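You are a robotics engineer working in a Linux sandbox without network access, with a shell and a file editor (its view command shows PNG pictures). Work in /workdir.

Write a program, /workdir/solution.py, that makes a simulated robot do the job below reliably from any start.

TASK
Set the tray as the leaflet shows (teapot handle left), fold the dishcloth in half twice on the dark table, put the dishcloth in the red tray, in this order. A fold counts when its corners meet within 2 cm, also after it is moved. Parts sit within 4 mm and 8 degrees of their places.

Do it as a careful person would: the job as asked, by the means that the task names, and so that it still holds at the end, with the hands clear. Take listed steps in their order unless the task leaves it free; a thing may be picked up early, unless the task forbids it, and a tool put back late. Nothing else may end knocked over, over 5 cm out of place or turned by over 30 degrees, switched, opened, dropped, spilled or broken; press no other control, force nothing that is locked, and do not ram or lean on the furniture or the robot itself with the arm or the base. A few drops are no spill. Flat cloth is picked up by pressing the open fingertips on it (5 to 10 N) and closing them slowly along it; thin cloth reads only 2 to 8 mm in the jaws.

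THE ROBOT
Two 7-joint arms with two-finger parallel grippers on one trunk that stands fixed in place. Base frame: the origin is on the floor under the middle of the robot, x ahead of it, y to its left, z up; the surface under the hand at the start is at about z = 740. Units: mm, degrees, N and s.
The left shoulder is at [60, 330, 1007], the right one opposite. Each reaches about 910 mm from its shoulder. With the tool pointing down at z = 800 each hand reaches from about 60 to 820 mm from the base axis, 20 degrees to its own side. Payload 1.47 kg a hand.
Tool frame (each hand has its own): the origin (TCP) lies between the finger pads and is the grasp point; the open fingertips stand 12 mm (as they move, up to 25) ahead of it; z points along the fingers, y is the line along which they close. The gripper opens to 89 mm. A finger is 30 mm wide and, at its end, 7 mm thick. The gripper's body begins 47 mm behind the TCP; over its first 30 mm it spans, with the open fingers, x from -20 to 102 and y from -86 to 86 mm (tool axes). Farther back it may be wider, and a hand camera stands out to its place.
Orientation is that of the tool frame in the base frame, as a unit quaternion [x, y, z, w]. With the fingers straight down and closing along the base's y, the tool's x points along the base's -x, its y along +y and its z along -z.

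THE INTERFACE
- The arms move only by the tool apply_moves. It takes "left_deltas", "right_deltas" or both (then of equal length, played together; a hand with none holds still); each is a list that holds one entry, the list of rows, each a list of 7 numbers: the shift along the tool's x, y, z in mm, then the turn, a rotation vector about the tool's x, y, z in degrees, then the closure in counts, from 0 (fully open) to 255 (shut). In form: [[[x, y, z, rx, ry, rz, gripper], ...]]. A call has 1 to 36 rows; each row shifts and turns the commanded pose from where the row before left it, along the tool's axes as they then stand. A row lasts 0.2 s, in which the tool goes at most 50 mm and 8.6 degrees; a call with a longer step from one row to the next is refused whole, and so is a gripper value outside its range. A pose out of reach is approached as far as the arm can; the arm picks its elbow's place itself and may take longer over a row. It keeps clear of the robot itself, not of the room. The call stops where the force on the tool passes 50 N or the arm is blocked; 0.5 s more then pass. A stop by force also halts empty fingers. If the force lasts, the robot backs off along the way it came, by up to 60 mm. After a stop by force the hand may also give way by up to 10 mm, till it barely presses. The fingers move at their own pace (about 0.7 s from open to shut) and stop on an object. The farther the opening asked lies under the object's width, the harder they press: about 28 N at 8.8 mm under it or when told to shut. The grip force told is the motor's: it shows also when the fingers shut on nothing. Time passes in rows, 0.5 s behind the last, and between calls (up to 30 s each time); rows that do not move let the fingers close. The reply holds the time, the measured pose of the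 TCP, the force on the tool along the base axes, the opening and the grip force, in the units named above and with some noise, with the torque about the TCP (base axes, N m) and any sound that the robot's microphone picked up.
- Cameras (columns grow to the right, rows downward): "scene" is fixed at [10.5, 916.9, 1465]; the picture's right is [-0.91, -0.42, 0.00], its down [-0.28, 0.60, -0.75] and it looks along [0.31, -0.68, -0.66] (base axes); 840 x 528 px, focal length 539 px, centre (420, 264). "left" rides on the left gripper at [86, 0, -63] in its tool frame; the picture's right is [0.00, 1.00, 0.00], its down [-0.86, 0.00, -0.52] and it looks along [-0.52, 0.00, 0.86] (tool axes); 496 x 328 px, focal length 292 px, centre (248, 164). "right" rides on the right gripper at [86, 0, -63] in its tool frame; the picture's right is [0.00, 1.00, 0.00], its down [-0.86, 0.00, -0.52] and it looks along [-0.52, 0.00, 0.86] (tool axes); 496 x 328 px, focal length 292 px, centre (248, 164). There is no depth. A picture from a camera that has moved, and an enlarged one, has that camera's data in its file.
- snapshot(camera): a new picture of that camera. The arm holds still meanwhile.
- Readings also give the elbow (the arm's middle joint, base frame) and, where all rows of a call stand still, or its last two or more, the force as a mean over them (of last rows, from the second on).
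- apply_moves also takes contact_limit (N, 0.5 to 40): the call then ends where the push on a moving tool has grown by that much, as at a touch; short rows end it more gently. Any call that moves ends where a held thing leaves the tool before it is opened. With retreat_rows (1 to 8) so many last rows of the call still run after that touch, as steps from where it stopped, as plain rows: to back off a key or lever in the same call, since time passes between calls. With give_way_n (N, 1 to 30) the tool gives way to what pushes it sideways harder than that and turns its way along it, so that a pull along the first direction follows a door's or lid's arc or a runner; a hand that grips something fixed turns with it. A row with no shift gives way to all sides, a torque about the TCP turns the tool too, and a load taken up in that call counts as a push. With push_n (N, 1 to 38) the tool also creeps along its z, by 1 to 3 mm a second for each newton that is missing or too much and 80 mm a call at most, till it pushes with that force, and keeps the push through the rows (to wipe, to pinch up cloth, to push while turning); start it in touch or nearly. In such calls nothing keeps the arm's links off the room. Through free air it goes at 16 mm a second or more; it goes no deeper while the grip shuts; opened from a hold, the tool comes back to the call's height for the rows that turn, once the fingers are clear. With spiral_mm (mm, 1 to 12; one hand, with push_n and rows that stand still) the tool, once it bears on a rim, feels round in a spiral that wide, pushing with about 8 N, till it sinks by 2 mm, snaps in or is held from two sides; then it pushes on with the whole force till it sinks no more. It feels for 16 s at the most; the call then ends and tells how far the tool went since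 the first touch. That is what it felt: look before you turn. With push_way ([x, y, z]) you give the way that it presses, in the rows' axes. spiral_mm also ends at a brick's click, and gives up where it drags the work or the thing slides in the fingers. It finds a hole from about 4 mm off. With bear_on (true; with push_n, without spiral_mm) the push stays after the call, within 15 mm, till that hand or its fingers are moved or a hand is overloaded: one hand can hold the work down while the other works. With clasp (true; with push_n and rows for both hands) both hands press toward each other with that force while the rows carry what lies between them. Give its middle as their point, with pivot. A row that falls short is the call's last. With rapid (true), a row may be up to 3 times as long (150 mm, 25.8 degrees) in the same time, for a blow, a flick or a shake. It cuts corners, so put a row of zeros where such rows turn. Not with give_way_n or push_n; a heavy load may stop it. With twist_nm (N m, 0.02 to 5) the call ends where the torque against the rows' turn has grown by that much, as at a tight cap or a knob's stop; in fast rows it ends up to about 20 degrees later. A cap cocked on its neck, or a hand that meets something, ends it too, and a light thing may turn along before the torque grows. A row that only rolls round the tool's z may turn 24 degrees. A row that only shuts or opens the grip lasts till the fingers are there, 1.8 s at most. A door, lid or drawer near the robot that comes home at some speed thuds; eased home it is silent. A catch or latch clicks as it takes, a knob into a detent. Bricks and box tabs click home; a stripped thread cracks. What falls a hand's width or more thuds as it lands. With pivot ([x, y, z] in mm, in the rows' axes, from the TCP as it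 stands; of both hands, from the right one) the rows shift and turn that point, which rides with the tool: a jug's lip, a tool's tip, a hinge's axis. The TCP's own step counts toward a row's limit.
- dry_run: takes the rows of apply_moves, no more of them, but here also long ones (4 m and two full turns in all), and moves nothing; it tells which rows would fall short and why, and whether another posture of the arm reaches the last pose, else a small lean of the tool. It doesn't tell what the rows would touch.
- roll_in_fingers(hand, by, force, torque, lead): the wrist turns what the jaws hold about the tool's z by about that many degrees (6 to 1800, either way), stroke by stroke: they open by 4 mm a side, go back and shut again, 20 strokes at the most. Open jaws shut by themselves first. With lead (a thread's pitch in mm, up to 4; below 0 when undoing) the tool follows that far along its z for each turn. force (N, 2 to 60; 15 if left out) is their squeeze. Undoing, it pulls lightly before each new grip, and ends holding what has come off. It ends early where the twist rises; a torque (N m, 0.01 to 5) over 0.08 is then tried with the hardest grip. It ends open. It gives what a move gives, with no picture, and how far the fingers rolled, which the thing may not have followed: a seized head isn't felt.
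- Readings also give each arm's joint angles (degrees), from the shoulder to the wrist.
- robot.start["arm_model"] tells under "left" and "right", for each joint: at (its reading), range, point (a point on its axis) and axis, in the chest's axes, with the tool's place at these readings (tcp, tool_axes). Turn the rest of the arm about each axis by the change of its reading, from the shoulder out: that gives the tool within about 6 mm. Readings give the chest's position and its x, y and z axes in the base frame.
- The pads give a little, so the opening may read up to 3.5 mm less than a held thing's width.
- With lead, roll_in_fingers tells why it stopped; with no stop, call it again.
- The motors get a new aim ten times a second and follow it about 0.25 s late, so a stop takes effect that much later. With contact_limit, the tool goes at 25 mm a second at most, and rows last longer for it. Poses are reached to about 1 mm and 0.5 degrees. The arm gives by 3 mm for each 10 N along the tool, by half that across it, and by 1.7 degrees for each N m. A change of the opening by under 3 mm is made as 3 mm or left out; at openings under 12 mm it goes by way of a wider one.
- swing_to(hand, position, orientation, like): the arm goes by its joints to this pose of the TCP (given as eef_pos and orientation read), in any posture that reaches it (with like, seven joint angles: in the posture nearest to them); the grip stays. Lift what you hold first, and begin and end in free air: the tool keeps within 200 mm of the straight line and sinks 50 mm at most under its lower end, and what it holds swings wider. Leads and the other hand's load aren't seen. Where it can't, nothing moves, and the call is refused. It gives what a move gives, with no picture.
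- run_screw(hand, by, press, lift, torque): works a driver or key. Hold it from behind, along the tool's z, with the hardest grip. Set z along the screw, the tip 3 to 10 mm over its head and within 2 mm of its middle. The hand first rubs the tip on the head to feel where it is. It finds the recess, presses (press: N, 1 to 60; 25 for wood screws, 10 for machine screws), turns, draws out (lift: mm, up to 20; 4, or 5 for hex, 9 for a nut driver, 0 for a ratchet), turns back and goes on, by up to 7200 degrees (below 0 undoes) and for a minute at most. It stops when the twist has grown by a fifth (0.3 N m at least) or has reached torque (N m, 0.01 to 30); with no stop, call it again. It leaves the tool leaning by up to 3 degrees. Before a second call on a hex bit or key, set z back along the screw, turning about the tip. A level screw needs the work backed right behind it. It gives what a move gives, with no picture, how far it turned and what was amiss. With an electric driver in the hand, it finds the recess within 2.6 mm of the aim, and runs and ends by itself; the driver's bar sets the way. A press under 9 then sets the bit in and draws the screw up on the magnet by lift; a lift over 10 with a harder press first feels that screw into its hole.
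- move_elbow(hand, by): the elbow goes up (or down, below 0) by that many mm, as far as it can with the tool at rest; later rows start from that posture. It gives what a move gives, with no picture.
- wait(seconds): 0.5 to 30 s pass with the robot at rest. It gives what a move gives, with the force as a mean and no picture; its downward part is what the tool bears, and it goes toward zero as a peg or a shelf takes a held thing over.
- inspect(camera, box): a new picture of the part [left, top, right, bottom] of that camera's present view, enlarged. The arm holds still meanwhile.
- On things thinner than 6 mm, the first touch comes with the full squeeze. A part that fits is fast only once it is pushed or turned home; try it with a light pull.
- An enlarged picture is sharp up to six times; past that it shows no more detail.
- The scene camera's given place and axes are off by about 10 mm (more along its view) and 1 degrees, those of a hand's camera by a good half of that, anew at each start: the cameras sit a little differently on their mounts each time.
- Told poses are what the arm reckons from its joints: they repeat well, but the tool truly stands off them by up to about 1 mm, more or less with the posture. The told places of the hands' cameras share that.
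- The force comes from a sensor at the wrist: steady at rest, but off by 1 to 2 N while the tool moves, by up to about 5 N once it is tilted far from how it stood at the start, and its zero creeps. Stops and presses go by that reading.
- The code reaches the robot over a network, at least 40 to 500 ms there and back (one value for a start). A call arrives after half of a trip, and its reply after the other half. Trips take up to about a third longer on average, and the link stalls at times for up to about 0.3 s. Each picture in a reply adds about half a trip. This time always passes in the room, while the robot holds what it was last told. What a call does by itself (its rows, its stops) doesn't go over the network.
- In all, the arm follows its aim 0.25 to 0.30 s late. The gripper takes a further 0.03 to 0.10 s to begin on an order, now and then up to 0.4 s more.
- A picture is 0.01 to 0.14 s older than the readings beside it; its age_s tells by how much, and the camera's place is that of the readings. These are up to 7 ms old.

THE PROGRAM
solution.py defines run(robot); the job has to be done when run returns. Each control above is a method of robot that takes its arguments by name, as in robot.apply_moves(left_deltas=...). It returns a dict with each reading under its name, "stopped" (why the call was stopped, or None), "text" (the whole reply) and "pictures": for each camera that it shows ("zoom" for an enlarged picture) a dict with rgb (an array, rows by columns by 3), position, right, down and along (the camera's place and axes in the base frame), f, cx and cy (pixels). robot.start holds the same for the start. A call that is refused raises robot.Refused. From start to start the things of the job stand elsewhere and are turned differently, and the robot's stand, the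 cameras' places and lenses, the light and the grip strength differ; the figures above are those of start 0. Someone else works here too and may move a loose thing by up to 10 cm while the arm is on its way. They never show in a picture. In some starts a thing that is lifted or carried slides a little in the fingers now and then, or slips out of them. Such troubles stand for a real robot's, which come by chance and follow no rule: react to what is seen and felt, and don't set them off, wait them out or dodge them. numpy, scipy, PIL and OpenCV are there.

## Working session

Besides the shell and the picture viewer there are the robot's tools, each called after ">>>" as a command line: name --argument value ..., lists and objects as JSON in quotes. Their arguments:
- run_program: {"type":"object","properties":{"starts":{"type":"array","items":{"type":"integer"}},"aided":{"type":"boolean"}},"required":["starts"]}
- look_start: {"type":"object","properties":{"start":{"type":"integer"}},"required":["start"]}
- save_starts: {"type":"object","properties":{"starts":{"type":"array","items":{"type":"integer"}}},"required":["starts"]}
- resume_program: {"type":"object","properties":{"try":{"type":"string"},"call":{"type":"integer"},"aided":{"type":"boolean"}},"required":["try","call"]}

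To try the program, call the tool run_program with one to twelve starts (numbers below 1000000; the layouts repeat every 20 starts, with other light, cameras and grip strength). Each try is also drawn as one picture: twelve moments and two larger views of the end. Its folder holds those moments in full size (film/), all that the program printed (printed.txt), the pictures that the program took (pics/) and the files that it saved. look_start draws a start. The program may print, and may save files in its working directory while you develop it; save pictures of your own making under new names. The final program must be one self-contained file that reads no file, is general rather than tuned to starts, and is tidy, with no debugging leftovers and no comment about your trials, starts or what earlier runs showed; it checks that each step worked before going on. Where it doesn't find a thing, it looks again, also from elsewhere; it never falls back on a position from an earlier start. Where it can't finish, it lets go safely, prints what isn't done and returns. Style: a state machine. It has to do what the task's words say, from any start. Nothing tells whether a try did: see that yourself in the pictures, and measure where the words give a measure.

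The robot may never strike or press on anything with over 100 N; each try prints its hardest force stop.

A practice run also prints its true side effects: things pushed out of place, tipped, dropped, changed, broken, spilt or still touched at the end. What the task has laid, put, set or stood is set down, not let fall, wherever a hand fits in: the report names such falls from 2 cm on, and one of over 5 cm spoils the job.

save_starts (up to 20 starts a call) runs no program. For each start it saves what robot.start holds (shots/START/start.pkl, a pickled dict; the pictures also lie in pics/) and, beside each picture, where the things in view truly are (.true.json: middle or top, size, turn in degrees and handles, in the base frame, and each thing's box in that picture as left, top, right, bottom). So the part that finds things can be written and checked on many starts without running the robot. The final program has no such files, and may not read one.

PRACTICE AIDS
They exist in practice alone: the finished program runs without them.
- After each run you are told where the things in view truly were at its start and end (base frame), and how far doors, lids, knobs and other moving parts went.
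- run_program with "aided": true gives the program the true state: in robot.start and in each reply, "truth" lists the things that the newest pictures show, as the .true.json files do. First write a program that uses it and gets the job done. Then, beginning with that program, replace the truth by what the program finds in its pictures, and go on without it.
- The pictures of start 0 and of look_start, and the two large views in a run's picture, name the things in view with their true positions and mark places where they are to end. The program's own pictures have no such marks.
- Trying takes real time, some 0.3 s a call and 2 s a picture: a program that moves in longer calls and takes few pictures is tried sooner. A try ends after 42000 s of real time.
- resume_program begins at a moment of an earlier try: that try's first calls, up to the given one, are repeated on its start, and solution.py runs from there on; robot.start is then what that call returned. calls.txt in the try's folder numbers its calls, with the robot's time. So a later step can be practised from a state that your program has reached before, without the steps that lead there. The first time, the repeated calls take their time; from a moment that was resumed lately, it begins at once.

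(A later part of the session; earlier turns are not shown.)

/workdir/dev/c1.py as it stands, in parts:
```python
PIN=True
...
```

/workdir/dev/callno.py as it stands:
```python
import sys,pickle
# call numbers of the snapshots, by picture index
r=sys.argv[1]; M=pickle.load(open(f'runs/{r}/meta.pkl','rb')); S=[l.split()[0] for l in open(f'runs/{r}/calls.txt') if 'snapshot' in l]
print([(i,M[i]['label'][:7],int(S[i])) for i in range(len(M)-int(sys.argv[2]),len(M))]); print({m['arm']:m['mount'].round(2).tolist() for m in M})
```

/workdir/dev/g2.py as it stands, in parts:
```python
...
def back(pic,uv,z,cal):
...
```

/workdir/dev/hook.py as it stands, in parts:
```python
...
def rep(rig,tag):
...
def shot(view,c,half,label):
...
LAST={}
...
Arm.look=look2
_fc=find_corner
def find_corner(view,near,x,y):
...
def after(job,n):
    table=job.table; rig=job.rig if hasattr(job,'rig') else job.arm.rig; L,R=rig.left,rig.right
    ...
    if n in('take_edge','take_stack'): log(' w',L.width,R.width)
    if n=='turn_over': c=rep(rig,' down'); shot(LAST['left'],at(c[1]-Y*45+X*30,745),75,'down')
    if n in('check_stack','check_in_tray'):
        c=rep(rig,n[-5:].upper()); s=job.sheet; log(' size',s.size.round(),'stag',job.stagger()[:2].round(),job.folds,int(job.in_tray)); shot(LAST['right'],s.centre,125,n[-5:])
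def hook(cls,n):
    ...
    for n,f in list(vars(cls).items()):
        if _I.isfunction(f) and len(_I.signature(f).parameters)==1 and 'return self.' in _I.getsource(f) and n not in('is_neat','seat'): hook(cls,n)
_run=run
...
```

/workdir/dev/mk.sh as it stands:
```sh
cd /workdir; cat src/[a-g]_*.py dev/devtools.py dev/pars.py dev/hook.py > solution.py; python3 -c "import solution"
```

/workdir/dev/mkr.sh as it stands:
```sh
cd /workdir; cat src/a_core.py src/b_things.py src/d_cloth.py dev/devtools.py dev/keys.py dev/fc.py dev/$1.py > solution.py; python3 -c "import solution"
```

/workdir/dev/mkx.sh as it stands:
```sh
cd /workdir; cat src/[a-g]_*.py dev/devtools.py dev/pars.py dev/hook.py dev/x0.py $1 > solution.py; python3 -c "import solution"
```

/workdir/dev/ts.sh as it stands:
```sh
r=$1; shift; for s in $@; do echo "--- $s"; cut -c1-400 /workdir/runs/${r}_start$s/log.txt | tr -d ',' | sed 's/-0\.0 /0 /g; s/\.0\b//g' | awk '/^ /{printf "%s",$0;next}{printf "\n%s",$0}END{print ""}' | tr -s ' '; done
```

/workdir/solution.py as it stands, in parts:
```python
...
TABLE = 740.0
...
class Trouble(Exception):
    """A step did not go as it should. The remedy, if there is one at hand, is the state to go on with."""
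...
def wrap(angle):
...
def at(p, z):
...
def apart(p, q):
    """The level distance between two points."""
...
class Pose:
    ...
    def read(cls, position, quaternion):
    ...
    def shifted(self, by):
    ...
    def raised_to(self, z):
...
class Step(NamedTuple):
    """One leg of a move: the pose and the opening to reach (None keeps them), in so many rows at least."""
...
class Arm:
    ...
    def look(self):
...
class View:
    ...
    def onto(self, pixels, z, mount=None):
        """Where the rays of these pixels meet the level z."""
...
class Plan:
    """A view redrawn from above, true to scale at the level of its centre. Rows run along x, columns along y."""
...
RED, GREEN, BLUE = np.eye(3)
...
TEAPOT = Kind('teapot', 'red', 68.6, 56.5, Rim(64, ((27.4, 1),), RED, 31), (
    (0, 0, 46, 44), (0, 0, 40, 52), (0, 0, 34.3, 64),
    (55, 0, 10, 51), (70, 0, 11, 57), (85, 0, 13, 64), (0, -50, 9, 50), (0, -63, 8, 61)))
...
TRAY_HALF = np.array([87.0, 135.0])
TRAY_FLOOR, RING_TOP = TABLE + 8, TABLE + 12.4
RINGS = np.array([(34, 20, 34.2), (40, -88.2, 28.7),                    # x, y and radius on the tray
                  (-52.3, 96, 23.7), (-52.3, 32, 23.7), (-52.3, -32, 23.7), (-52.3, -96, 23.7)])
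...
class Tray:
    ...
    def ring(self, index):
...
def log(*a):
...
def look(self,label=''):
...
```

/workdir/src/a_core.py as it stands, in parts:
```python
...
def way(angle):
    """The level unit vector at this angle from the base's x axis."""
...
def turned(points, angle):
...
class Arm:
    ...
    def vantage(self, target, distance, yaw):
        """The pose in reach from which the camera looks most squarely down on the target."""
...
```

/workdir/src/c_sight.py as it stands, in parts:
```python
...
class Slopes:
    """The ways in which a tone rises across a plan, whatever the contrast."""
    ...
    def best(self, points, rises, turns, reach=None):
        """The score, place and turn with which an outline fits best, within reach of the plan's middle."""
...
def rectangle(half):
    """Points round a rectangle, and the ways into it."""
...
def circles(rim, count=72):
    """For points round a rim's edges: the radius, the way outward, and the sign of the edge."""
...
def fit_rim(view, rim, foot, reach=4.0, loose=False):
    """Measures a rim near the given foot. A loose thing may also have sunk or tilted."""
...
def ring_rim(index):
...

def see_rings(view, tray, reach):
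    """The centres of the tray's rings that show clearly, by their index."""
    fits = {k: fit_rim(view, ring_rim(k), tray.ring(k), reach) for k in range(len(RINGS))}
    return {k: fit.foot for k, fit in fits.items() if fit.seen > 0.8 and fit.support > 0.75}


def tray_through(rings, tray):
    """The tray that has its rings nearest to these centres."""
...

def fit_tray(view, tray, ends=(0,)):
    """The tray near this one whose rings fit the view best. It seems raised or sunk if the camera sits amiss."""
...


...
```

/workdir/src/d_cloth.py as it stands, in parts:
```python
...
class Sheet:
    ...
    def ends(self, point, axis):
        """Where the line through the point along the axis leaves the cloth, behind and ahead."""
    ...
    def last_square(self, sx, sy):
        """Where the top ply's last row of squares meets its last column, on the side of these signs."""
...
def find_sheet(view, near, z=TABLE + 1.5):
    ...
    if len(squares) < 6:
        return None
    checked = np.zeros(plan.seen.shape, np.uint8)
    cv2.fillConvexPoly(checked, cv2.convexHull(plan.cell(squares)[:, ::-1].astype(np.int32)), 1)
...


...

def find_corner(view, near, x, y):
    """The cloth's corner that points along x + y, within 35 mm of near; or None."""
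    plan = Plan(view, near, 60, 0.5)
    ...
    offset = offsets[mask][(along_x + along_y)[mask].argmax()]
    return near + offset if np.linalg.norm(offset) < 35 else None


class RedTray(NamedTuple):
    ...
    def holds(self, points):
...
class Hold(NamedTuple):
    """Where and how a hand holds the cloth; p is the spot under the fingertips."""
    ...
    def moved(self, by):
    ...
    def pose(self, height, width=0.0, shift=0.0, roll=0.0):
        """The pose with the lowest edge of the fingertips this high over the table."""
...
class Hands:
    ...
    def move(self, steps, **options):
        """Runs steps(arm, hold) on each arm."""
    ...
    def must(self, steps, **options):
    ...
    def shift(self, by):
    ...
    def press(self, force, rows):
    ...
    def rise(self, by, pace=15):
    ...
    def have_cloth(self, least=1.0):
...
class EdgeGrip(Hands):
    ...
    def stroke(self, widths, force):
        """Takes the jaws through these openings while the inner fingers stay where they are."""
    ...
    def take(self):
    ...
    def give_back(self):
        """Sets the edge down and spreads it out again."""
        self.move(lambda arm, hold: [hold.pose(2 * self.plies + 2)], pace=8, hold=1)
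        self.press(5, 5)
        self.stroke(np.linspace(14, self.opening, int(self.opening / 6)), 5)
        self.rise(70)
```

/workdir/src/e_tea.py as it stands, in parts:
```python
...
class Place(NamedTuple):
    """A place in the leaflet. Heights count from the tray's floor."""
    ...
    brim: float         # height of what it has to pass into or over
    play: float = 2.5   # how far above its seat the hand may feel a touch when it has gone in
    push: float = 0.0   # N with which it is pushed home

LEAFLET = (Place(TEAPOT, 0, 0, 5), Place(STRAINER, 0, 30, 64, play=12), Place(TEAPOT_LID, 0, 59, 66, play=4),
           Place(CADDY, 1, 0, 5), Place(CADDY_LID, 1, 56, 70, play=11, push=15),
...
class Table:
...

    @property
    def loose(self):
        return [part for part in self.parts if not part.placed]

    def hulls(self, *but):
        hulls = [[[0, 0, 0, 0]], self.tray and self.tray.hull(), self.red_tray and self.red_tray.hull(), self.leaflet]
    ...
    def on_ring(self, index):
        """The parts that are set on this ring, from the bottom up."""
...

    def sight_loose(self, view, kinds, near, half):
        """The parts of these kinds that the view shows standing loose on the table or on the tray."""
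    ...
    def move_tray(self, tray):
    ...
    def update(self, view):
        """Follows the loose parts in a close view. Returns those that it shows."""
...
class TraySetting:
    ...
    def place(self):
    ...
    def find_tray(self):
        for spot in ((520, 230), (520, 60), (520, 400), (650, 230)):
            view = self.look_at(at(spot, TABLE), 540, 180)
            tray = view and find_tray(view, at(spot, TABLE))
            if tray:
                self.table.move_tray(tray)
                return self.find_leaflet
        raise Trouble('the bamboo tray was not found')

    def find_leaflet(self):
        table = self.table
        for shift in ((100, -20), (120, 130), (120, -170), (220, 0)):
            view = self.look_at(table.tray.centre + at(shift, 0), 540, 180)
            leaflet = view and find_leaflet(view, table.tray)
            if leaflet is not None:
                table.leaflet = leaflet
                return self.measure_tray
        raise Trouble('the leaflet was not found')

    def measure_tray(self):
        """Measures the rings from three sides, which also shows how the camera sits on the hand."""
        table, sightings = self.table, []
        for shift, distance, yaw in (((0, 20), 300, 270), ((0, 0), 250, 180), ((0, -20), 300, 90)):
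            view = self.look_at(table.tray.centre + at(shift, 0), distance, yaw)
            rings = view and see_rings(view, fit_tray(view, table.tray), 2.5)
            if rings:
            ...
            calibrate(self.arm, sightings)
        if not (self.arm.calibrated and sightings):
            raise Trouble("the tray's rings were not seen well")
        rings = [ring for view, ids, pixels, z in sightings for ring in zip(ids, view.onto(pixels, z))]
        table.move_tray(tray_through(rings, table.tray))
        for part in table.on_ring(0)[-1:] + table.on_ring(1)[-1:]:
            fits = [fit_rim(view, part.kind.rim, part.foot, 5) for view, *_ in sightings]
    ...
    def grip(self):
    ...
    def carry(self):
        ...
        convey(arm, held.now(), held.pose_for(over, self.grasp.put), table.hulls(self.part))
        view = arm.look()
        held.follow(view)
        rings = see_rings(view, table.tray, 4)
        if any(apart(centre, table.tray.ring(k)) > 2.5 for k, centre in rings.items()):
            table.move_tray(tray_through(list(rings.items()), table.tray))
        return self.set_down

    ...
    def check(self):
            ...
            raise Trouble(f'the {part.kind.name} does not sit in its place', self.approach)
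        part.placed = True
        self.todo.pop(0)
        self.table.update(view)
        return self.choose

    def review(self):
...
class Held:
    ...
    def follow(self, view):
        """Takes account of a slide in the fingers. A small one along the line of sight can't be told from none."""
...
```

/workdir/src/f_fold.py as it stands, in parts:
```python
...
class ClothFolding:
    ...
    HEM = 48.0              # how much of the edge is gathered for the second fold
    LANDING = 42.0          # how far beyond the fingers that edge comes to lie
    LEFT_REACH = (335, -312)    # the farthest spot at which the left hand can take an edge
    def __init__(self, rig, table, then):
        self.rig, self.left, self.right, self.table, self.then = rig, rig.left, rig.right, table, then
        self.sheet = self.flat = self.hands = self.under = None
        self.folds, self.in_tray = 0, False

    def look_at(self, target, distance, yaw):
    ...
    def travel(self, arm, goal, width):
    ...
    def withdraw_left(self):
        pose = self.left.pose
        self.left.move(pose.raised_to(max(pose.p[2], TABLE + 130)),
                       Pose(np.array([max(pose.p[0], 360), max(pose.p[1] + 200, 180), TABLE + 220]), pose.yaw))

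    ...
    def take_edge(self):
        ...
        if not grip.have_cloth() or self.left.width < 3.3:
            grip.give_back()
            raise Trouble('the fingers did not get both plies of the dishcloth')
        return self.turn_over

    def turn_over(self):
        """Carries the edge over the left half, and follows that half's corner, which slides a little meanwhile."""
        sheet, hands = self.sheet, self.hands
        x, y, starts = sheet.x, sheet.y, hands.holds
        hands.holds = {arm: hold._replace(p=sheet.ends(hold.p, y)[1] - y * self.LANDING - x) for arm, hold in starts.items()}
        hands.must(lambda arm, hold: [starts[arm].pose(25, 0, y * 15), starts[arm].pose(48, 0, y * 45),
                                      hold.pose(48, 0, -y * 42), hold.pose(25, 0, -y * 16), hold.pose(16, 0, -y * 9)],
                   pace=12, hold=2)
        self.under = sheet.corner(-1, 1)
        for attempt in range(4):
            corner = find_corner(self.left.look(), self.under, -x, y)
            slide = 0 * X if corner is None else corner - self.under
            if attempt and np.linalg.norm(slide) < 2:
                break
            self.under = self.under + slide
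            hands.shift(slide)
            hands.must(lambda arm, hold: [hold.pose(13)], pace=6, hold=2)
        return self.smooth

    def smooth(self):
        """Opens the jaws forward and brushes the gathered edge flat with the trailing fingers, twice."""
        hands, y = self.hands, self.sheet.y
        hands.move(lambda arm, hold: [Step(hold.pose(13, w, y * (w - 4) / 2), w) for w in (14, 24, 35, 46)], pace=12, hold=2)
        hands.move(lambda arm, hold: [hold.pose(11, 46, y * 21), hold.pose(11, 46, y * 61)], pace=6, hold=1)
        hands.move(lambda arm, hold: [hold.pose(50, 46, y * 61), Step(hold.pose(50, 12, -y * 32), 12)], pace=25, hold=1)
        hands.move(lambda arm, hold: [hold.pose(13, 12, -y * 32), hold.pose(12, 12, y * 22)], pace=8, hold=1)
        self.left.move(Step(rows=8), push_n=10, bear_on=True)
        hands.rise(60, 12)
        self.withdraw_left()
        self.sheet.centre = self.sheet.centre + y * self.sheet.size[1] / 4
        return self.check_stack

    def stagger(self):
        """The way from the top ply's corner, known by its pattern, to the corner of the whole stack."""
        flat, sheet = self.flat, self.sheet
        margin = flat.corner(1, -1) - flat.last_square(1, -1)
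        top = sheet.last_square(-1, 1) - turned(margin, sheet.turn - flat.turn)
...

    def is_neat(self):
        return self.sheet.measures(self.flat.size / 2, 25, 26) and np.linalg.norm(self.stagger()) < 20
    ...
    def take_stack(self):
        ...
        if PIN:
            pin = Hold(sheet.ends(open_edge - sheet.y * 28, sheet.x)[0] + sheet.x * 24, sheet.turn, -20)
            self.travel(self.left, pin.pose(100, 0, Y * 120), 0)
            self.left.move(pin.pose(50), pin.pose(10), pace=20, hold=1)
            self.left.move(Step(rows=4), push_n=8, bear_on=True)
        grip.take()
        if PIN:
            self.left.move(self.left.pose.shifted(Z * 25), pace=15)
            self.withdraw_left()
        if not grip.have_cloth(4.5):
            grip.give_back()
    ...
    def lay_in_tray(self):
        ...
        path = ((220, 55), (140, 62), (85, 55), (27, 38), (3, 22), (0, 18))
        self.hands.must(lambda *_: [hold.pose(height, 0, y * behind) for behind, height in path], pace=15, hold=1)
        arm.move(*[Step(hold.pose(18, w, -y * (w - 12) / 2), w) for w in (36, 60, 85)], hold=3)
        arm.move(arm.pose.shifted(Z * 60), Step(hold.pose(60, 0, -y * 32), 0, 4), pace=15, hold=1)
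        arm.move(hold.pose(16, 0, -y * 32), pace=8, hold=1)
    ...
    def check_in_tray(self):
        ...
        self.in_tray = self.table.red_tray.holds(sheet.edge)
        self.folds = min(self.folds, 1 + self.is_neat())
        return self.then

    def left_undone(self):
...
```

```bash
cd /workdir && python3 - <<'E'
p='src/c_sight.py'; s=open(p).read()
s=s.replace('''def see_rings(view, tray, reach):
    """The centres of the tray's rings that show clearly, by their index."""
    fits = {k: fit_rim(view, ring_rim(k), tray.ring(k), reach) for k in range(len(RINGS))}''','''def see_rings(view, tray, free):
    """The centres of those free rings that show clearly in their places, by their index."""
    fits = {k: fit_rim(view, ring_rim(k), tray.ring(k), 2.5) for k in free}''')
a=s.index('def fit_tray'); b=s.index('def find_leaflet')
s=s[:a]+'''def fit_tray(view, tray, free, ends=(0,)):
    """The tray near this one whose free rings fit the view best. It seems raised or sunk if the camera sits amiss."""
    edges = {k: circles(ring_rim(k)) for k in free}
    points = np.vstack([at(RINGS[k], 0) + out * radius[:, None] for k, (radius, out, _) in edges.items()])
    rises = np.vstack([out * sign[:, None] for _, out, sign in edges.values()])
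    turns = [wrap(tray.turn + end + k) for end in ends for k in range(-3, 4)]
    lifts = [0] if view.arm.calibrated else np.arange(-24, 25, 4)
    plans = [Plan(view, at(tray.centre, RING_TOP + lift), 170) for lift in lifts]
    _, centre, turn = max((Slopes(plan, ring_rim(0).tone).best(points, rises, turns, 30) for plan in plans),
                          key=lambda fit: fit[0])
    return Tray(centre - Z * (RING_TOP - TABLE), turn)


def find_tray(view, near):
    """The bamboo tray as its outline shows it, which doesn't tell its ends apart; or None."""
    slopes = Slopes(Plan(view, at(near, TABLE + 16), 420, 3.0), GREEN - BLUE)
    score, centre, turn = slopes.best(*rectangle(TRAY_HALF), range(-90, 90, 3))
    return Tray(at(centre, TABLE), turn) if score > 0.4 else None


'''+s[b:]
open(p,'w').write(s)

p='src/e_tea.py'; s=open(p).read()
s=s.replace("play: float = 2.5 ","play: float = 2.0 ").replace("Place(TEAPOT, 0, 0, 5),","Place(TEAPOT, 0, 0, 5, play=2.5),")
s=s.replace('''    def sight_loose(''','''    @property
    def free_rings(self):
        return [k for k in range(len(RINGS)) if not self.on_ring(k)]

    def sight_loose(''')
s=s.replace('''        for spot in ((520, 230), (520, 60), (520, 400), (650, 230)):
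            view = self.look_at(at(spot, TABLE), 540, 180)
            tray = view and find_tray(view, at(spot, TABLE))
            if tray:
                self.table.move_tray(tray)
                return self.find_leaflet
''','''        table = self.table
        for spot in ((520, 230), (520, 60), (520, 400), (650, 230)):
            view = self.look_at(at(spot, TABLE), 540, 180)
            tray = view and find_tray(view, at(spot, TABLE))
            if not tray:
                continue
            if len(table.free_rings) > 2:
                tray = fit_tray(view, tray, table.free_rings, (0, 180))
            if not table.tray or apart(tray.centre, table.tray.centre) > 6:
                table.move_tray(Tray(at(tray.centre, TABLE), tray.turn))
            return self.find_leaflet
''')
s=s.replace('''                return self.measure_tray
''','''                return self.measure_tray if table.free_rings else self.survey
''')
s=s.replace("see_rings(view, fit_tray(view, table.tray), 2.5)","see_rings(view, fit_tray(view, table.tray, free), free)").replace("        table, sightings = self.table, []\n        for shift, distance, yaw in (((0, 20)","        table, free, sightings = self.table, self.table.free_rings, []\n        for shift, distance, yaw in (((0, 20)")
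s=s.replace('''        if not (self.arm.calibrated and sightings):
            raise Trouble("the tray's rings were not seen well")
        rings = [ring for view, ids, pixels, z in sightings for ring in zip(ids, view.onto(pixels, z))]
        table.move_tray(tray_through(rings, table.tray))
''','''        if not self.arm.calibrated:
            raise Trouble("the tray's rings were not seen well")
        rings = [ring for view, ids, pixels, z in sightings for ring in zip(ids, view.onto(pixels, z))]
        if len(rings) > 1:
            table.move_tray(tray_through(rings, table.tray))
''')
s=s.replace('''        view = arm.look()
        held.follow(view)
        rings = see_rings(view, table.tray, 4)
        if any(apart(centre, table.tray.ring(k)) > 2.5 for k, centre in rings.items()):
            table.move_tray(tray_through(list(rings.items()), table.tray))
''','''        held.follow(arm.look())
''')
s=s.replace('''        part.placed = True
        self.todo.pop(0)
        self.table.update(view)
        return self.choose
''','''        self.confirm_tray(view)
        part.placed = True
        self.todo.pop(0)
        self.table.update(view)
        return self.choose

    def confirm_tray(self, view):
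        """Makes sure that the tray has stayed: by a ring in this view, else by its outline from above."""
        tray = self.table.tray
        if not see_rings(view, tray, set(self.table.free_rings) - {self.place.ring}):
            view = self.look_at(tray.centre, 450, 180)
            outline = view and find_tray(view, tray.centre)
            if outline and apart(outline.centre, tray.centre) > 8:
                raise Trouble('the bamboo tray is not where it was')
''')
open(p,'w').write(s)

p='src/f_fold.py'; s=open(p).read()
a=s.index('    def turn_over'); b=s.index('    def stagger')
s=s[:a]+'''    def turn_over(self):
        """Carries the edge over the left half. That half slides a little meanwhile, so each hand aims by its corner."""
        sheet, hands = self.sheet, self.hands
        x, y, starts = sheet.x, sheet.y, hands.holds
        hands.holds = {arm: hold._replace(p=sheet.ends(hold.p, y)[1] - y * self.LANDING - x) for arm, hold in starts.items()}
        hands.must(lambda arm, hold: [starts[arm].pose(25, 0, y * 15), starts[arm].pose(48, 0, y * 45),
                                      hold.pose(48, 0, -y * 15)], pace=12, hold=2)
        sides = {self.left: -1, self.right: 1}
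        corners = {arm: sheet.corner(side, 1) for arm, side in sides.items()}
        for _ in range(2):
            slides = {arm: corner_slide(arm.look(), corners[arm], side * x, y) for arm, side in sides.items()}
            corners = {arm: corners[arm] + slides[arm] for arm in sides}
            hands.holds = {arm: hold.moved(x * (slides[self.left] @ x) + y * (slides[arm] @ y))
                           for arm, hold in hands.holds.items()}
            hands.must(lambda arm, hold: [hold.pose(48)], pace=8, hold=2)
        hands.shift(y * 10)
        hands.must(lambda arm, hold: [hold.pose(15)], pace=8, hold=1)
        return self.smooth

    def smooth(self):
        """Opens the jaws forward and brushes the gathered edge flat with the trailing fingers, twice."""
        hands, y = self.hands, self.sheet.y
        hands.move(lambda arm, hold: [Step(hold.pose(15, w, y * (w - 4) / 2), w) for w in (14, 24, 35, 46)], pace=12, hold=2)
        hands.move(lambda arm, hold: [hold.pose(11, 46, y * 21), hold.pose(11, 46, y * 36), Step(hold.pose(13, 24, y * 50), 24, 5)], pace=6, hold=1)
        hands.move(lambda arm, hold: [hold.pose(50, 24, y * 50), Step(hold.pose(50, 12, -y * 32), 12)], pace=25, hold=1)
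        hands.move(lambda arm, hold: [hold.pose(13, 12, -y * 32), hold.pose(12, 12, y * 25)], pace=8, hold=1)
        hands.rise(40, 12)
        corner = hands.holds[self.left].moved(y * 32 - self.sheet.x * 10)
        self.left.move(corner.pose(40), corner.pose(14), pace=12, hold=1)
        self.left.move(Step(rows=10), push_n=10)
        self.left.move(corner.pose(50), pace=12)
        self.withdraw_left()
        self.sheet.centre = self.sheet.centre + y * self.sheet.size[1] / 4
        return self.check_stack

'''+s[b:]
s=s.replace("LANDING = 42.0 ","LANDING = 54.0 ").replace("self.hands = self.under = None","self.hands = None")
s=s.replace('''        self.left.move(pose.raised_to(max(pose.p[2], TABLE + 130)),
''','''        self.left.move(pose.raised_to(max(pose.p[2], TABLE + 120)).shifted([-15, 50, 0]),
''')
s=s.replace('''        arm.move(*[Step(hold.pose(18, w, -y * (w - 12) / 2), w) for w in (36, 60, 85)], hold=3)
''','''        if PRESSED:
            self.hands.out, self.hands.drop = -y, {arm: -6}
            arm.move(hold.pose(13), pace=8, hold=1)
            self.hands.press(4, 4)
            self.hands.stroke([24, 36, 48, 60, 72, 85], 4)
        else:
            arm.move(*[Step(hold.pose(18, w, -y * (w - 12) / 2), w) for w in (36, 60, 85)], hold=3)
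        NOTE(self.rig, ' open')
''')
s=s.replace("        self.hands.must(lambda *_: [hold.pose(height, 0, y * behind) for behind, height in path], pace=15, hold=1)\n","        self.hands.must(lambda *_: [hold.pose(height, 0, y * behind) for behind, height in path], pace=15, hold=1)\n        NOTE(self.rig, ' drag')\n")
s=s.replace("            grip.give_back()\n            raise Trouble('the fingers did not get both","            NOTE(self.rig, 'BAD %.1f %.1f'%(self.left.width, self.right.width)); self.left.look()\n            grip.give_back()\n            raise Trouble('the fingers did not get both")
open(p,'w').write(s)

p='src/d_cloth.py'; s=open(p).read()
s=s.replace('''def find_corner(view, near, x, y):
    """The cloth's corner that points along x + y, within 35 mm of near; or None."""''','''def corner_slide(view, near, x, y):
    """How far the cloth's corner that points along x + y has slid from near; nought where it doesn't show."""''')
s=s.replace("+ 0.3:\n        return None","+ 0.3:\n        return 0 * X").replace("    return near + offset if np.linalg.norm(offset) < 35 else None","    return offset if np.linalg.norm(offset) < 35 else 0 * X")
s=s.replace('''        self.move(lambda arm, hold: [hold.pose(2 * self.plies + 2)], pace=8, hold=1)
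        self.press(5, 5)
        self.stroke(np.linspace(14, self.opening, int(self.opening / 6)), 5)
        self.rise(70)''','''        height = 2 * self.plies + 4
        self.move(lambda arm, hold: [hold.pose(height)] + [Step(hold.pose(height, w, self.out * (w - 4) / 2), w)
                                                           for w in np.linspace(20, self.opening, 4)], pace=8, hold=3)
        self.rise(70)''').replace('"""Sets the edge down and spreads it out again."""','"""Sets the edge down and lets the arch spring open."""')
open(p,'w').write(s)

p='dev/hook.py'; s=open(p).read()
a=s.index('_fc=find_corner'); b=s.index('RV=[]')
s=s[:a]+'''_fc=corner_slide
def corner_slide(view,near,x,y):
    c=_fc(view,near,x,y); log(' '+view.arm.name[0]+('?' if not c.any() else '%d/%d'%tuple(c[:2].round()) if view.arm.name=='left' else '%d'%round(c[1]))); return c
NOTE=rep
'''+s[b:]
s=s.replace("    if n=='turn_over':","    if n=='take_stack': rep(rig,' took')\n    if n=='turn_over':")
open(p,'w').write(s)
E
cat > dev/pars.py <<'E'
CLOTH_ONLY=False; PIN=True
PARS=[dict(PRESSED=True),dict(PRESSED=False)]
E
sh dev/mk.sh; python3 -m pyflakes solution.py 2>/dev/null | head
```

```text
(no output)
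```

>>> run_program --starts '[135,136]' --aided true

```text
start 135: the program ran to its end; ended at 518 s after 277 calls; force stops 0; side effects: none; picture: runs/059_start135/film.png
truly, at the start (base frame, mm): clay teapot middle [361.0, 380.0, 772.0], turned 1.0 degrees; tea strainer middle [326.0, 255.0, 758.0], turned 90.0 degrees; teapot lid middle [287.0, 166.0, 756.0], turned 92.0 degrees; green tea caddy middle [312.0, 520.0, 775.0], turned 139.0 degrees; caddy lid middle [401.0, 169.0, 750.0], turned 104.0 degrees; tasting cup middle [462.0, 614.0, 765.0], turned -47.0 degrees; tasting cup middle [621.0, 515.0, 765.0], turned 72.0 degrees; tasting cup middle [396.0, 517.0, 765.0], turned 165.0 degrees; tasting cup middle [562.0, 623.0, 765.0], turned 100.0 degrees; dishcloth middle [487.0, -36.0, 741.0], its own corners [[323.0, 120.0, 741.0], [302.0, -153.0, 741.0], [644.0, -184.0, 741.0], [664.0, 89.0, 742.0]], 100% lying open; dark table top [580.0, 100.0, 740.0], turned -90.0 degrees; towel basket top [450.0, -300.0, 745.0], turned -90.0 degrees; bamboo tea tray middle [535.0, 325.0, 748.0], turned -90.0 degrees; red tray middle [450.0, -300.0, 755.0], turned -90.0 degrees; tea tray leaflet middle [782.0, 251.0, 873.0], turned -87.0 degrees
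truly, at the end (base frame, mm): clay teapot middle [581.0, 373.0, 780.0], turned -180.0 degrees; tea strainer middle [569.0, 346.0, 796.0], turned 109.0 degrees; teapot lid middle [570.0, 346.0, 823.0], turned 132.0 degrees; green tea caddy middle [576.0, 237.0, 783.0], turned 60.0 degrees; caddy lid middle [576.0, 237.0, 814.0], turned 104.0 degrees; tasting cup middle [483.0, 357.0, 773.0], turned 44.0 degrees; tasting cup middle [483.0, 293.0, 773.0], turned -138.0 degrees; tasting cup middle [484.0, 229.0, 773.0], turned 125.0 degrees; tasting cup middle [482.0, 421.0, 773.0], turned 161.0 degrees; dishcloth middle [457.0, -278.0, 751.0], its own corners [[375.0, -208.0, 756.0], [383.0, -208.0, 759.0], [379.0, -224.0, 756.0], [386.0, -208.0, 749.0]], 26% lying open; dark table top [580.0, 100.0, 740.0], turned -90.0 degrees; towel basket top [450.0, -302.0, 745.0], turned -90.0 degrees; bamboo tea tray middle [535.0, 325.0, 748.0], turned -90.0 degrees; red tray middle [450.0, -302.0, 755.0], turned -90.0 degrees; tea tray leaflet middle [782.0, 251.0, 873.0], turned -87.0 degrees
Done.

start 136: the program ran to its end; ended at 565 s after 275 calls; force stops 0; side effects: none; picture: runs/059_start136/film.png
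truly, at the start (base frame, mm): clay teapot middle [411.0, 280.0, 772.0], turned -1.0 degrees; tea strainer middle [344.0, 159.0, 758.0], turned 100.0 degrees; teapot lid middle [352.0, 78.0, 756.0], turned 87.0 degrees; green tea caddy middle [447.0, 143.0, 775.0], turned 93.0 degrees; caddy lid middle [433.0, 55.0, 750.0], turned 81.0 degrees; tasting cup middle [353.0, 433.0, 765.0], turned 66.0 degrees; tasting cup middle [582.0, 520.0, 765.0], turned -10.0 degrees; tasting cup middle [582.0, 414.0, 765.0], turned -98.0 degrees; tasting cup middle [445.0, 468.0, 765.0], turned -119.0 degrees; dishcloth middle [528.0, -133.0, 741.0], its own corners [[346.0, 1.0, 741.0], [359.0, -272.0, 741.0], [702.0, -261.0, 741.0], [689.0, 12.0, 742.0]], 100% lying open; dark table top [630.0, 0.0, 740.0], turned -90.0 degrees; towel basket top [500.0, -400.0, 745.0], turned -90.0 degrees; bamboo tea tray middle [585.0, 225.0, 748.0], turned -90.0 degrees
truly, at the end (base frame, mm): clay teapot middle [632.0, 271.0, 780.0], turned 178.0 degrees; teapot lid middle [620.0, 245.0, 823.0], turned -173.0 degrees; tasting cup middle [534.0, 321.0, 773.0], turned 60.0 degrees; dishcloth middle [505.0, -382.0, 751.0], its own corners [[426.0, -309.0, 757.0], [431.0, -309.0, 758.0], [427.0, -328.0, 755.0], [437.0, -309.0, 751.0]], 26% lying open; towel basket top [501.0, -403.0, 745.0], turned -90.0 degrees; red tray middle [501.0, -403.0, 755.0], turned -90.0 degrees; bamboo tea tray middle [585.0, 225.0, 748.0], turned -90.0 degrees
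Not done: the second fold's corners do not meet.
```

```bash
cd /workdir && sh dev/ts.sh 059 135 136
```

```text
--- 135

PAR True
TEA 312 [0 4 0 0 0 0 0 0 0] [0.9 1.3 2.2]
e1 [-4 2 -11 3] [178 285] w 8.4 4.1 l6/0 r-7 l0/0 r-1 down(8 1) 3 -50 19|6 -50 13|10 -3 -2 sw1(0 0) 4 0 15|4 -10 11|10 -3 -1
STACK(0 0) 4 4 9|2 -12 11|11 -3 -1 max 17 16 size [177 145] stag [2 15] 2 0 w 0 11.1 took(-1 -1) 2 3 7|2 -11 4|11 -3 -1 drag 7 -1 1|4 -17 0|10 0 -7 open(-2 -1) 8 0 3|4 -16 0|11 0 -8
_TRAY(0 -1) 8 0 3|4 -16 0|11 0 -7 max 18 17 size [185 138] stag [-3 17] 2 1
--- 136

PAR True
TEA 340 [0 4 0 0 0 0 0 0 0] [0.9 1.1 1.4]
e1 [-2 0 -13 1] [179 285] w 7 4.4 l-2/4 r9 l? r-2 down(-3 5) 6 -49 16|10 -48 11|13 -1 -1 sw1(-1 -1) 5 -2 12|8 -7 11|13 -1 -1
STACK(0 -1) 5 0 9|7 -9 14|13 0 -1 max 18 13 size [178 141] stag [-3 7] 2 0 w 0 11.1 took(0 -1) 3 1 8|5 -8 9|13 0 -1 drag 6 0 1|1 -18 -3|11 0 -6 open(-1 -2) 5 -1 1|1 -20 -2|11 0 -6
_TRAY(0 -1) 5 0 1|1 -19 -2|11 0 -6 max 21 21 size [186 140] stag [0 20] 1 1
```

```bash
cd /workdir && python3 dev/callno.py 059_start136 2; python3 dev/callno.py 059_start135 2; cat > dev/x1.py <<'E'
def top(rig,label):
    R=rig.right; c,_=corners(rig); t=at(c[1]+[80,-70,0],754); R.move(Step(R.vantage(t,300,180),89),hold=2); shot(R.look(),t,125,label)
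def nudge(rig,dx,dy,F,d):
    R=rig.right; c,_=corners(rig); h=Hold(c[2]+X*dx-Y*dy,180)
    R.move(Step(h.pose(60),0),h.pose(22),pace=20,hold=2); R.move(Step(rows=8),push_n=F,bear_on=True); rep(rig,' on%.0f'%(R.pose.p[2]-740-24.8))
    R.move(R.pose.shifted(Y*d),pace=2,push_n=F,bear_on=True); rep(rig,' slid'); R.move(R.pose.shifted(Z*40),pace=8,hold=2); rep(rig,'off')
def exp(rig):
    L,R=rig.left,rig.right; R.look(); c=rep(rig,'S'); top(rig,'s')
    for k in range(3): nudge(rig,25,40,2,8); top(rig,str(k))
E
sh dev/mkx.sh dev/x1.py
```

```text
[(73, 'confirm', 244), (74, 'look_at', 272)]
{'left': [2.66, 4.93, -0.3, 0.19, -0.12, 0.06], 'right': [2.38, 3.91, 2.05, 0.2, -0.27, 0.69]}
[(73, 'confirm', 247), (74, 'look_at', 274)]
{'left': [3.75, -0.16, 7.14, 0.45, -0.04, -0.23], 'right': [-0.82, -0.49, -12.79, -0.3, -0.37, 0.34]}
```

>>> resume_program --try "059_start136" --call 272 --aided true

```text
start 136: the program ran to its end; ended at 619 s after 38 calls; force stops 0; side effects: none; picture: runs/060_start136/film.png
truly, at the start (base frame, mm): clay teapot middle [411.0, 280.0, 772.0], turned -1.0 degrees; tea strainer middle [344.0, 159.0, 758.0], turned 100.0 degrees; teapot lid middle [352.0, 78.0, 756.0], turned 87.0 degrees; green tea caddy middle [447.0, 143.0, 775.0], turned 93.0 degrees; caddy lid middle [433.0, 55.0, 750.0], turned 81.0 degrees; tasting cup middle [353.0, 433.0, 765.0], turned 66.0 degrees; tasting cup middle [582.0, 520.0, 765.0], turned -10.0 degrees; tasting cup middle [582.0, 414.0, 765.0], turned -98.0 degrees; tasting cup middle [445.0, 468.0, 765.0], turned -119.0 degrees; dishcloth middle [528.0, -133.0, 741.0], its own corners [[346.0, 1.0, 741.0], [359.0, -272.0, 741.0], [702.0, -261.0, 741.0], [689.0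, 12.0, 742.0]], 100% lying open; dark table top [630.0, 0.0, 740.0], turned -90.0 degrees; towel basket top [500.0, -400.0, 745.0], turned -90.0 degrees; bamboo tea tray middle [585.0, 225.0, 748.0], turned -90.0 degrees
truly, at the end (base frame, mm): clay teapot middle [632.0, 271.0, 780.0], turned 178.0 degrees; tea strainer middle [619.0, 245.0, 796.0], turned 123.0 degrees; teapot lid middle [620.0, 245.0, 823.0], turned -173.0 degrees; green tea caddy middle [625.0, 136.0, 783.0], turned 83.0 degrees; caddy lid middle [625.0, 136.0, 814.0], turned 102.0 degrees; tasting cup middle [533.0, 256.0, 773.0], turned 177.0 degrees; tasting cup middle [534.0, 321.0, 773.0], turned 60.0 degrees; tasting cup middle [533.0, 129.0, 773.0], turned -128.0 degrees; tasting cup middle [533.0, 192.0, 773.0], turned 121.0 degrees; dishcloth middle [504.0, -376.0, 751.0], its own corners [[429.0, -309.0, 770.0], [436.0, -309.0, 773.0], [430.0, -315.0, 761.0], [445.0, -309.0, 759.0]], 26% lying open; dark table top [630.0, 0.0, 740.0], turned -90.0 degrees; towel basket top [501.0, -403.0, 745.0], turned -90.0 degrees; red tray middle [501.0, -403.0, 755.0], turned -90.0 degrees; bamboo tea tray middle [585.0, 225.0, 748.0], turned -90.0 degrees
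```

>>> resume_program --try "056_start126" --call 304 --aided true

```text
start 126: the program ran to its end; ended at 574 s after 38 calls; force stops 0; side effects: none; picture: runs/061_start126/film.png
truly, at the start (base frame, mm): clay teapot middle [293.0, 293.0, 772.0], turned 0.0 degrees; tea strainer middle [292.0, 444.0, 758.0], turned -4.0 degrees; teapot lid middle [262.0, 75.0, 756.0], turned -103.0 degrees; green tea caddy middle [349.0, 152.0, 775.0], turned 77.0 degrees; caddy lid middle [274.0, 165.0, 750.0], turned 89.0 degrees; tasting cup middle [631.0, 499.0, 765.0], turned -167.0 degrees; tasting cup middle [472.0, 522.0, 765.0], turned 70.0 degrees; tasting cup middle [381.0, 528.0, 765.0], turned -154.0 degrees; tasting cup middle [420.0, 424.0, 765.0], turned 22.0 degrees; dishcloth middle [378.0, -126.0, 741.0], its own corners [[189.0, -3.0, 741.0], [217.0, -275.0, 741.0], [559.0, -244.0, 741.0], [530.0, 28.0, 742.0]], 100% lying open; dark table top [530.0, 0.0, 740.0], turned -90.0 degrees; towel basket top [400.0, -400.0, 745.0], turned -90.0 degrees; red end cap middle [400.0, 785.0, 753.0], turned 90.0 degrees; red end cap middle [400.0, 840.0, 753.0], turned 90.0 degrees; orange offer flag middle [480.0, 800.0, 773.0], turned -90.0 degrees; spacer tube middle [430.0, 910.0, 766.0], turned 90.0 degrees
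truly, at the end (base frame, mm): clay teapot middle [533.0, 271.0, 780.0], turned 179.0 degrees; teapot lid middle [519.0, 244.0, 823.0], turned -14.0 degrees; green tea caddy middle [526.0, 136.0, 783.0], turned 45.0 degrees; caddy lid middle [526.0, 136.0, 814.0], turned 106.0 degrees; tasting cup middle [433.0, 321.0, 773.0], turned -176.0 degrees; tasting cup middle [433.0, 194.0, 773.0], turned -49.0 degrees; tasting cup middle [432.0, 257.0, 773.0], turned 127.0 degrees; tasting cup middle [432.0, 129.0, 773.0], turned -19.0 degrees; dishcloth middle [401.0, -386.0, 751.0], its own corners [[324.0, -318.0, 747.0], [331.0, -306.0, 760.0], [330.0, -321.0, 762.0], [335.0, -320.0, 746.0]], 27% lying open; dark table top [530.0, 0.0, 740.0], turned -90.0 degrees; towel basket top [400.0, -400.0, 745.0], turned -90.0 degrees; red tray middle [400.0, -400.0, 755.0], turned -90.0 degrees; bamboo tea tray middle [485.0, 225.0, 748.0], turned -90.0 degrees; tea tray leaflet middle [701.0, 209.0, 873.0], turned -87.0 degrees
```

```bash
cd /workdir && sh dev/ts.sh 060 136; sh dev/ts.sh 061 126; python3 -c "
import cv2,numpy as np; cv2.imwrite('dev/a.png',np.vstack([cv2.imread('runs/%s/z.png'%r) for r in ('060_start136','061_start126')]))"
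```

```text
--- 136

S 5 0 1|1 -19 -2|11 0 -6 max 21 21 on16(0 0) 5 0 1|1 -19 -2|11 0 -6 slid(0 0) 6 0 5|2 -17 6|12 0 -6
off(0 0) 6 0 5|2 -15 -1|12 0 -6 max 18 18 on15(0 0) 6 0 5|2 -15 -1|12 0 -6 slid(0 0) 6 0 6|3 -14 12|15 0 -4
off(0 0) 7 0 5|2 -11 -2|15 0 -5 max 17 17 on15(0 0) 7 0 5|2 -11 -2|15 0 -5 slid(1 0) 6 0 5|3 -6 2|15 0 -6
off(2 0) 7 0 3|1 -6 -9|16 0 -11 max 19 16
--- 126

S 7 14 12|7 -4 15|11 -2 -1 max 21 18 on15(0 0) 7 14 12|7 -4 15|11 -2 -1 slid(2 7) 7 13 12|7 -5 16|11 -2 -1
off(0 -1) 7 14 12|7 -4 15|11 -1 -1 max 20 18 on16(0 0) 7 14 12|7 -4 15|11 -1 -1 slid(1 3) 7 13 13|7 -4 16|11 -2 -1
off(0 0) 7 13 12|7 -4 15|11 -2 -1 max 20 17 on16(0 0) 7 13 12|7 -4 15|11 -2 -1 slid(1 2) 7 11 14|7 -4 16|11 -2 -1
off(0 -1) 7 12 13|6 -3 15|11 -2 -1 max 20 15
```

View /workdir/dev/a.png

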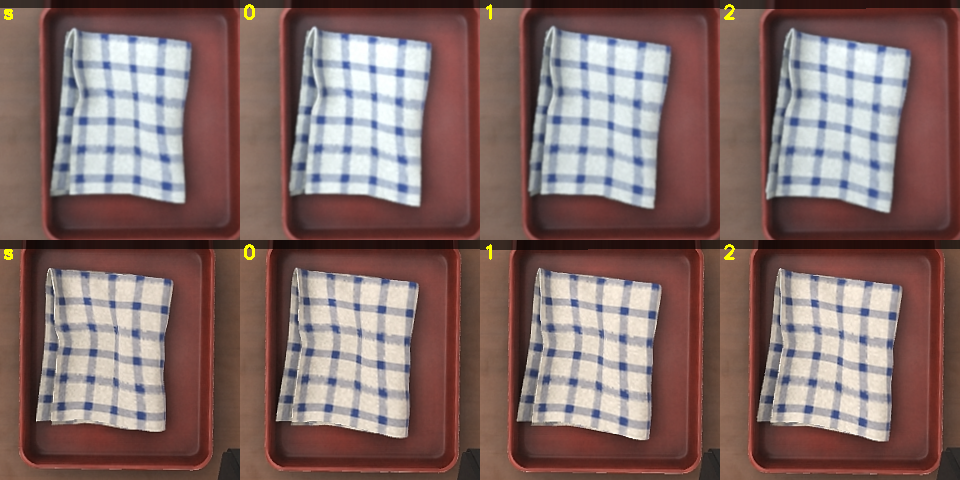

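```bash
cd /workdir && python3 - <<'E'
p='src/f_fold.py'; s=open(p).read()
a=s.index('        if PRESSED:'); b=s.index("        arm.move(arm.pose.shifted(Z * 60), Step(")
s=s[:a]+'''        arm.move(*[Step(hold.pose(18, w, -y * (w - 12) / 2), w) for w in (36, 60, 85)], hold=3)
'''+s[b:]
s=s.replace("        NOTE(self.rig, ' drag')\n","")
a=s.index('        if PIN:\n            pin'); b=s.index("        if not grip.have_cloth(4.5)")
s=s[:a]+'''        pin = Hold(sheet.ends(open_edge - sheet.y * 28, sheet.x)[0] + sheet.x * 24, sheet.turn, -20)
        self.travel(self.left, pin.pose(100, 0, Y * 120), 0)
        self.left.move(pin.pose(50), pin.pose(10), pace=20, hold=1)
        self.left.move(Step(rows=4), push_n=8, bear_on=True)
        grip.take()
        self.left.move(self.left.pose.shifted(Z * 25), pace=15)
        self.withdraw_left()
'''+s[b:]
s=s.replace('''        self.folds = min(self.folds, 1 + self.is_neat())
        return self.then
''','''        if self.in_tray and self.stagger() @ sheet.y > 14 and self.nudges < 3:
            return self.square_up
        self.folds = min(self.folds, 1 + self.is_neat())
        return self.then

    def square_up(self):
        """Slides the open edge against the tray's side, where the plies that stand out are held back."""
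        sheet, red, arm = self.sheet, self.table.red_tray, self.right
        y = way(red.turn + 90)
        room = max(red.HALF[1] - 6 - (sheet.corner(-1, 1) - red.centre) @ y, 0)
        spot = Hold(self.top_corner() + sheet.x * 30 - sheet.y * 42, red.turn + 180)
        self.travel(arm, spot.pose(60), 0)
        arm.must(spot.pose(21), pace=12, hold=2)
        arm.move(Step(rows=8), push_n=2, bear_on=True)
        arm.move(arm.pose.shifted(y * (room + 8)), pace=2, push_n=2, bear_on=True)
        arm.move(arm.pose.shifted(Z * 60), pace=12)
        self.nudges += 1
        return self.check_in_tray
''')
s=s.replace("self.folds, self.in_tray = 0, False","self.folds, self.nudges, self.in_tray = 0, 0, False")
a=s.index('    def stagger'); b=s.index('    def is_neat')
s=s[:a]+'''    def top_corner(self):
        """The corner of the stack's top ply, known by its pattern."""
        flat, sheet = self.flat, self.sheet
        margin = flat.corner(1, -1) - flat.last_square(1, -1)
        return sheet.last_square(-1, 1) - turned(margin, sheet.turn - flat.turn)

    def stagger(self):
        """The way from the top ply's corner to that of the whole stack."""
        return self.sheet.corner(-1, 1) - self.top_corner()

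'''+s[b:]
open(p,'w').write(s)
p='dev/hook.py'; s=open(p).read()
s=s.replace("    if n=='take_stack': rep(rig,' took')\n","").replace("n not in('is_neat','seat')","n not in('is_neat','seat','stagger')")
s=s.replace("log(' size',s.size.round(),'stag',job.stagger()[:2].round(),job.folds,int(job.in_tray))","log(' sz',*s.size.round(),'st',*job.stagger()[:2].round(),'' if job.is_neat() else 'UNNEAT')")
s=s.replace("; shot(LAST['left'],at(c[1]-Y*45+X*30,745),75,'down')","")
open(p,'w').write(s)
E
cat > dev/pars.py <<'E'
CLOTH_ONLY=False
PARS=[dict()]
E
cat > dev/zz.py <<'E'
import sys,cv2,glob,numpy as np
ims=[]
for d in sorted(glob.glob(f'runs/{sys.argv[1]}_start*')):
    if glob.glob(d+'/z.png'):
        i=cv2.imread(d+'/z.png'); i=np.hstack([i[:,:240],i[:,-240:]]); cv2.putText(i,d[-3:],(190,18),0,.6,(0,255,0),2); ims.append(i)
ims+=[ims[0]*0]*(-len(ims)%3); im=np.vstack([np.hstack(ims[k:k+3]) for k in range(0,len(ims),3)])
cv2.imwrite('dev/a.png',cv2.resize(im,None,fx=.75,fy=.75,interpolation=cv2.INTER_AREA))
E
cat > dev/ts.sh <<'E'
for d in /workdir/runs/$1_start*; do printf -- "--- ${d##*start}"; cut -c1-700 $d/log.txt | tr -d ',' | sed 's/-0\.0 /0 /g; s/\.0\b//g' | awk '/^ /{printf "%s",$0;next}{printf "\n%s",$0}END{print ""}' | tr -s ' '; done
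E
sh dev/mk.sh
```

```text
(no output)
```

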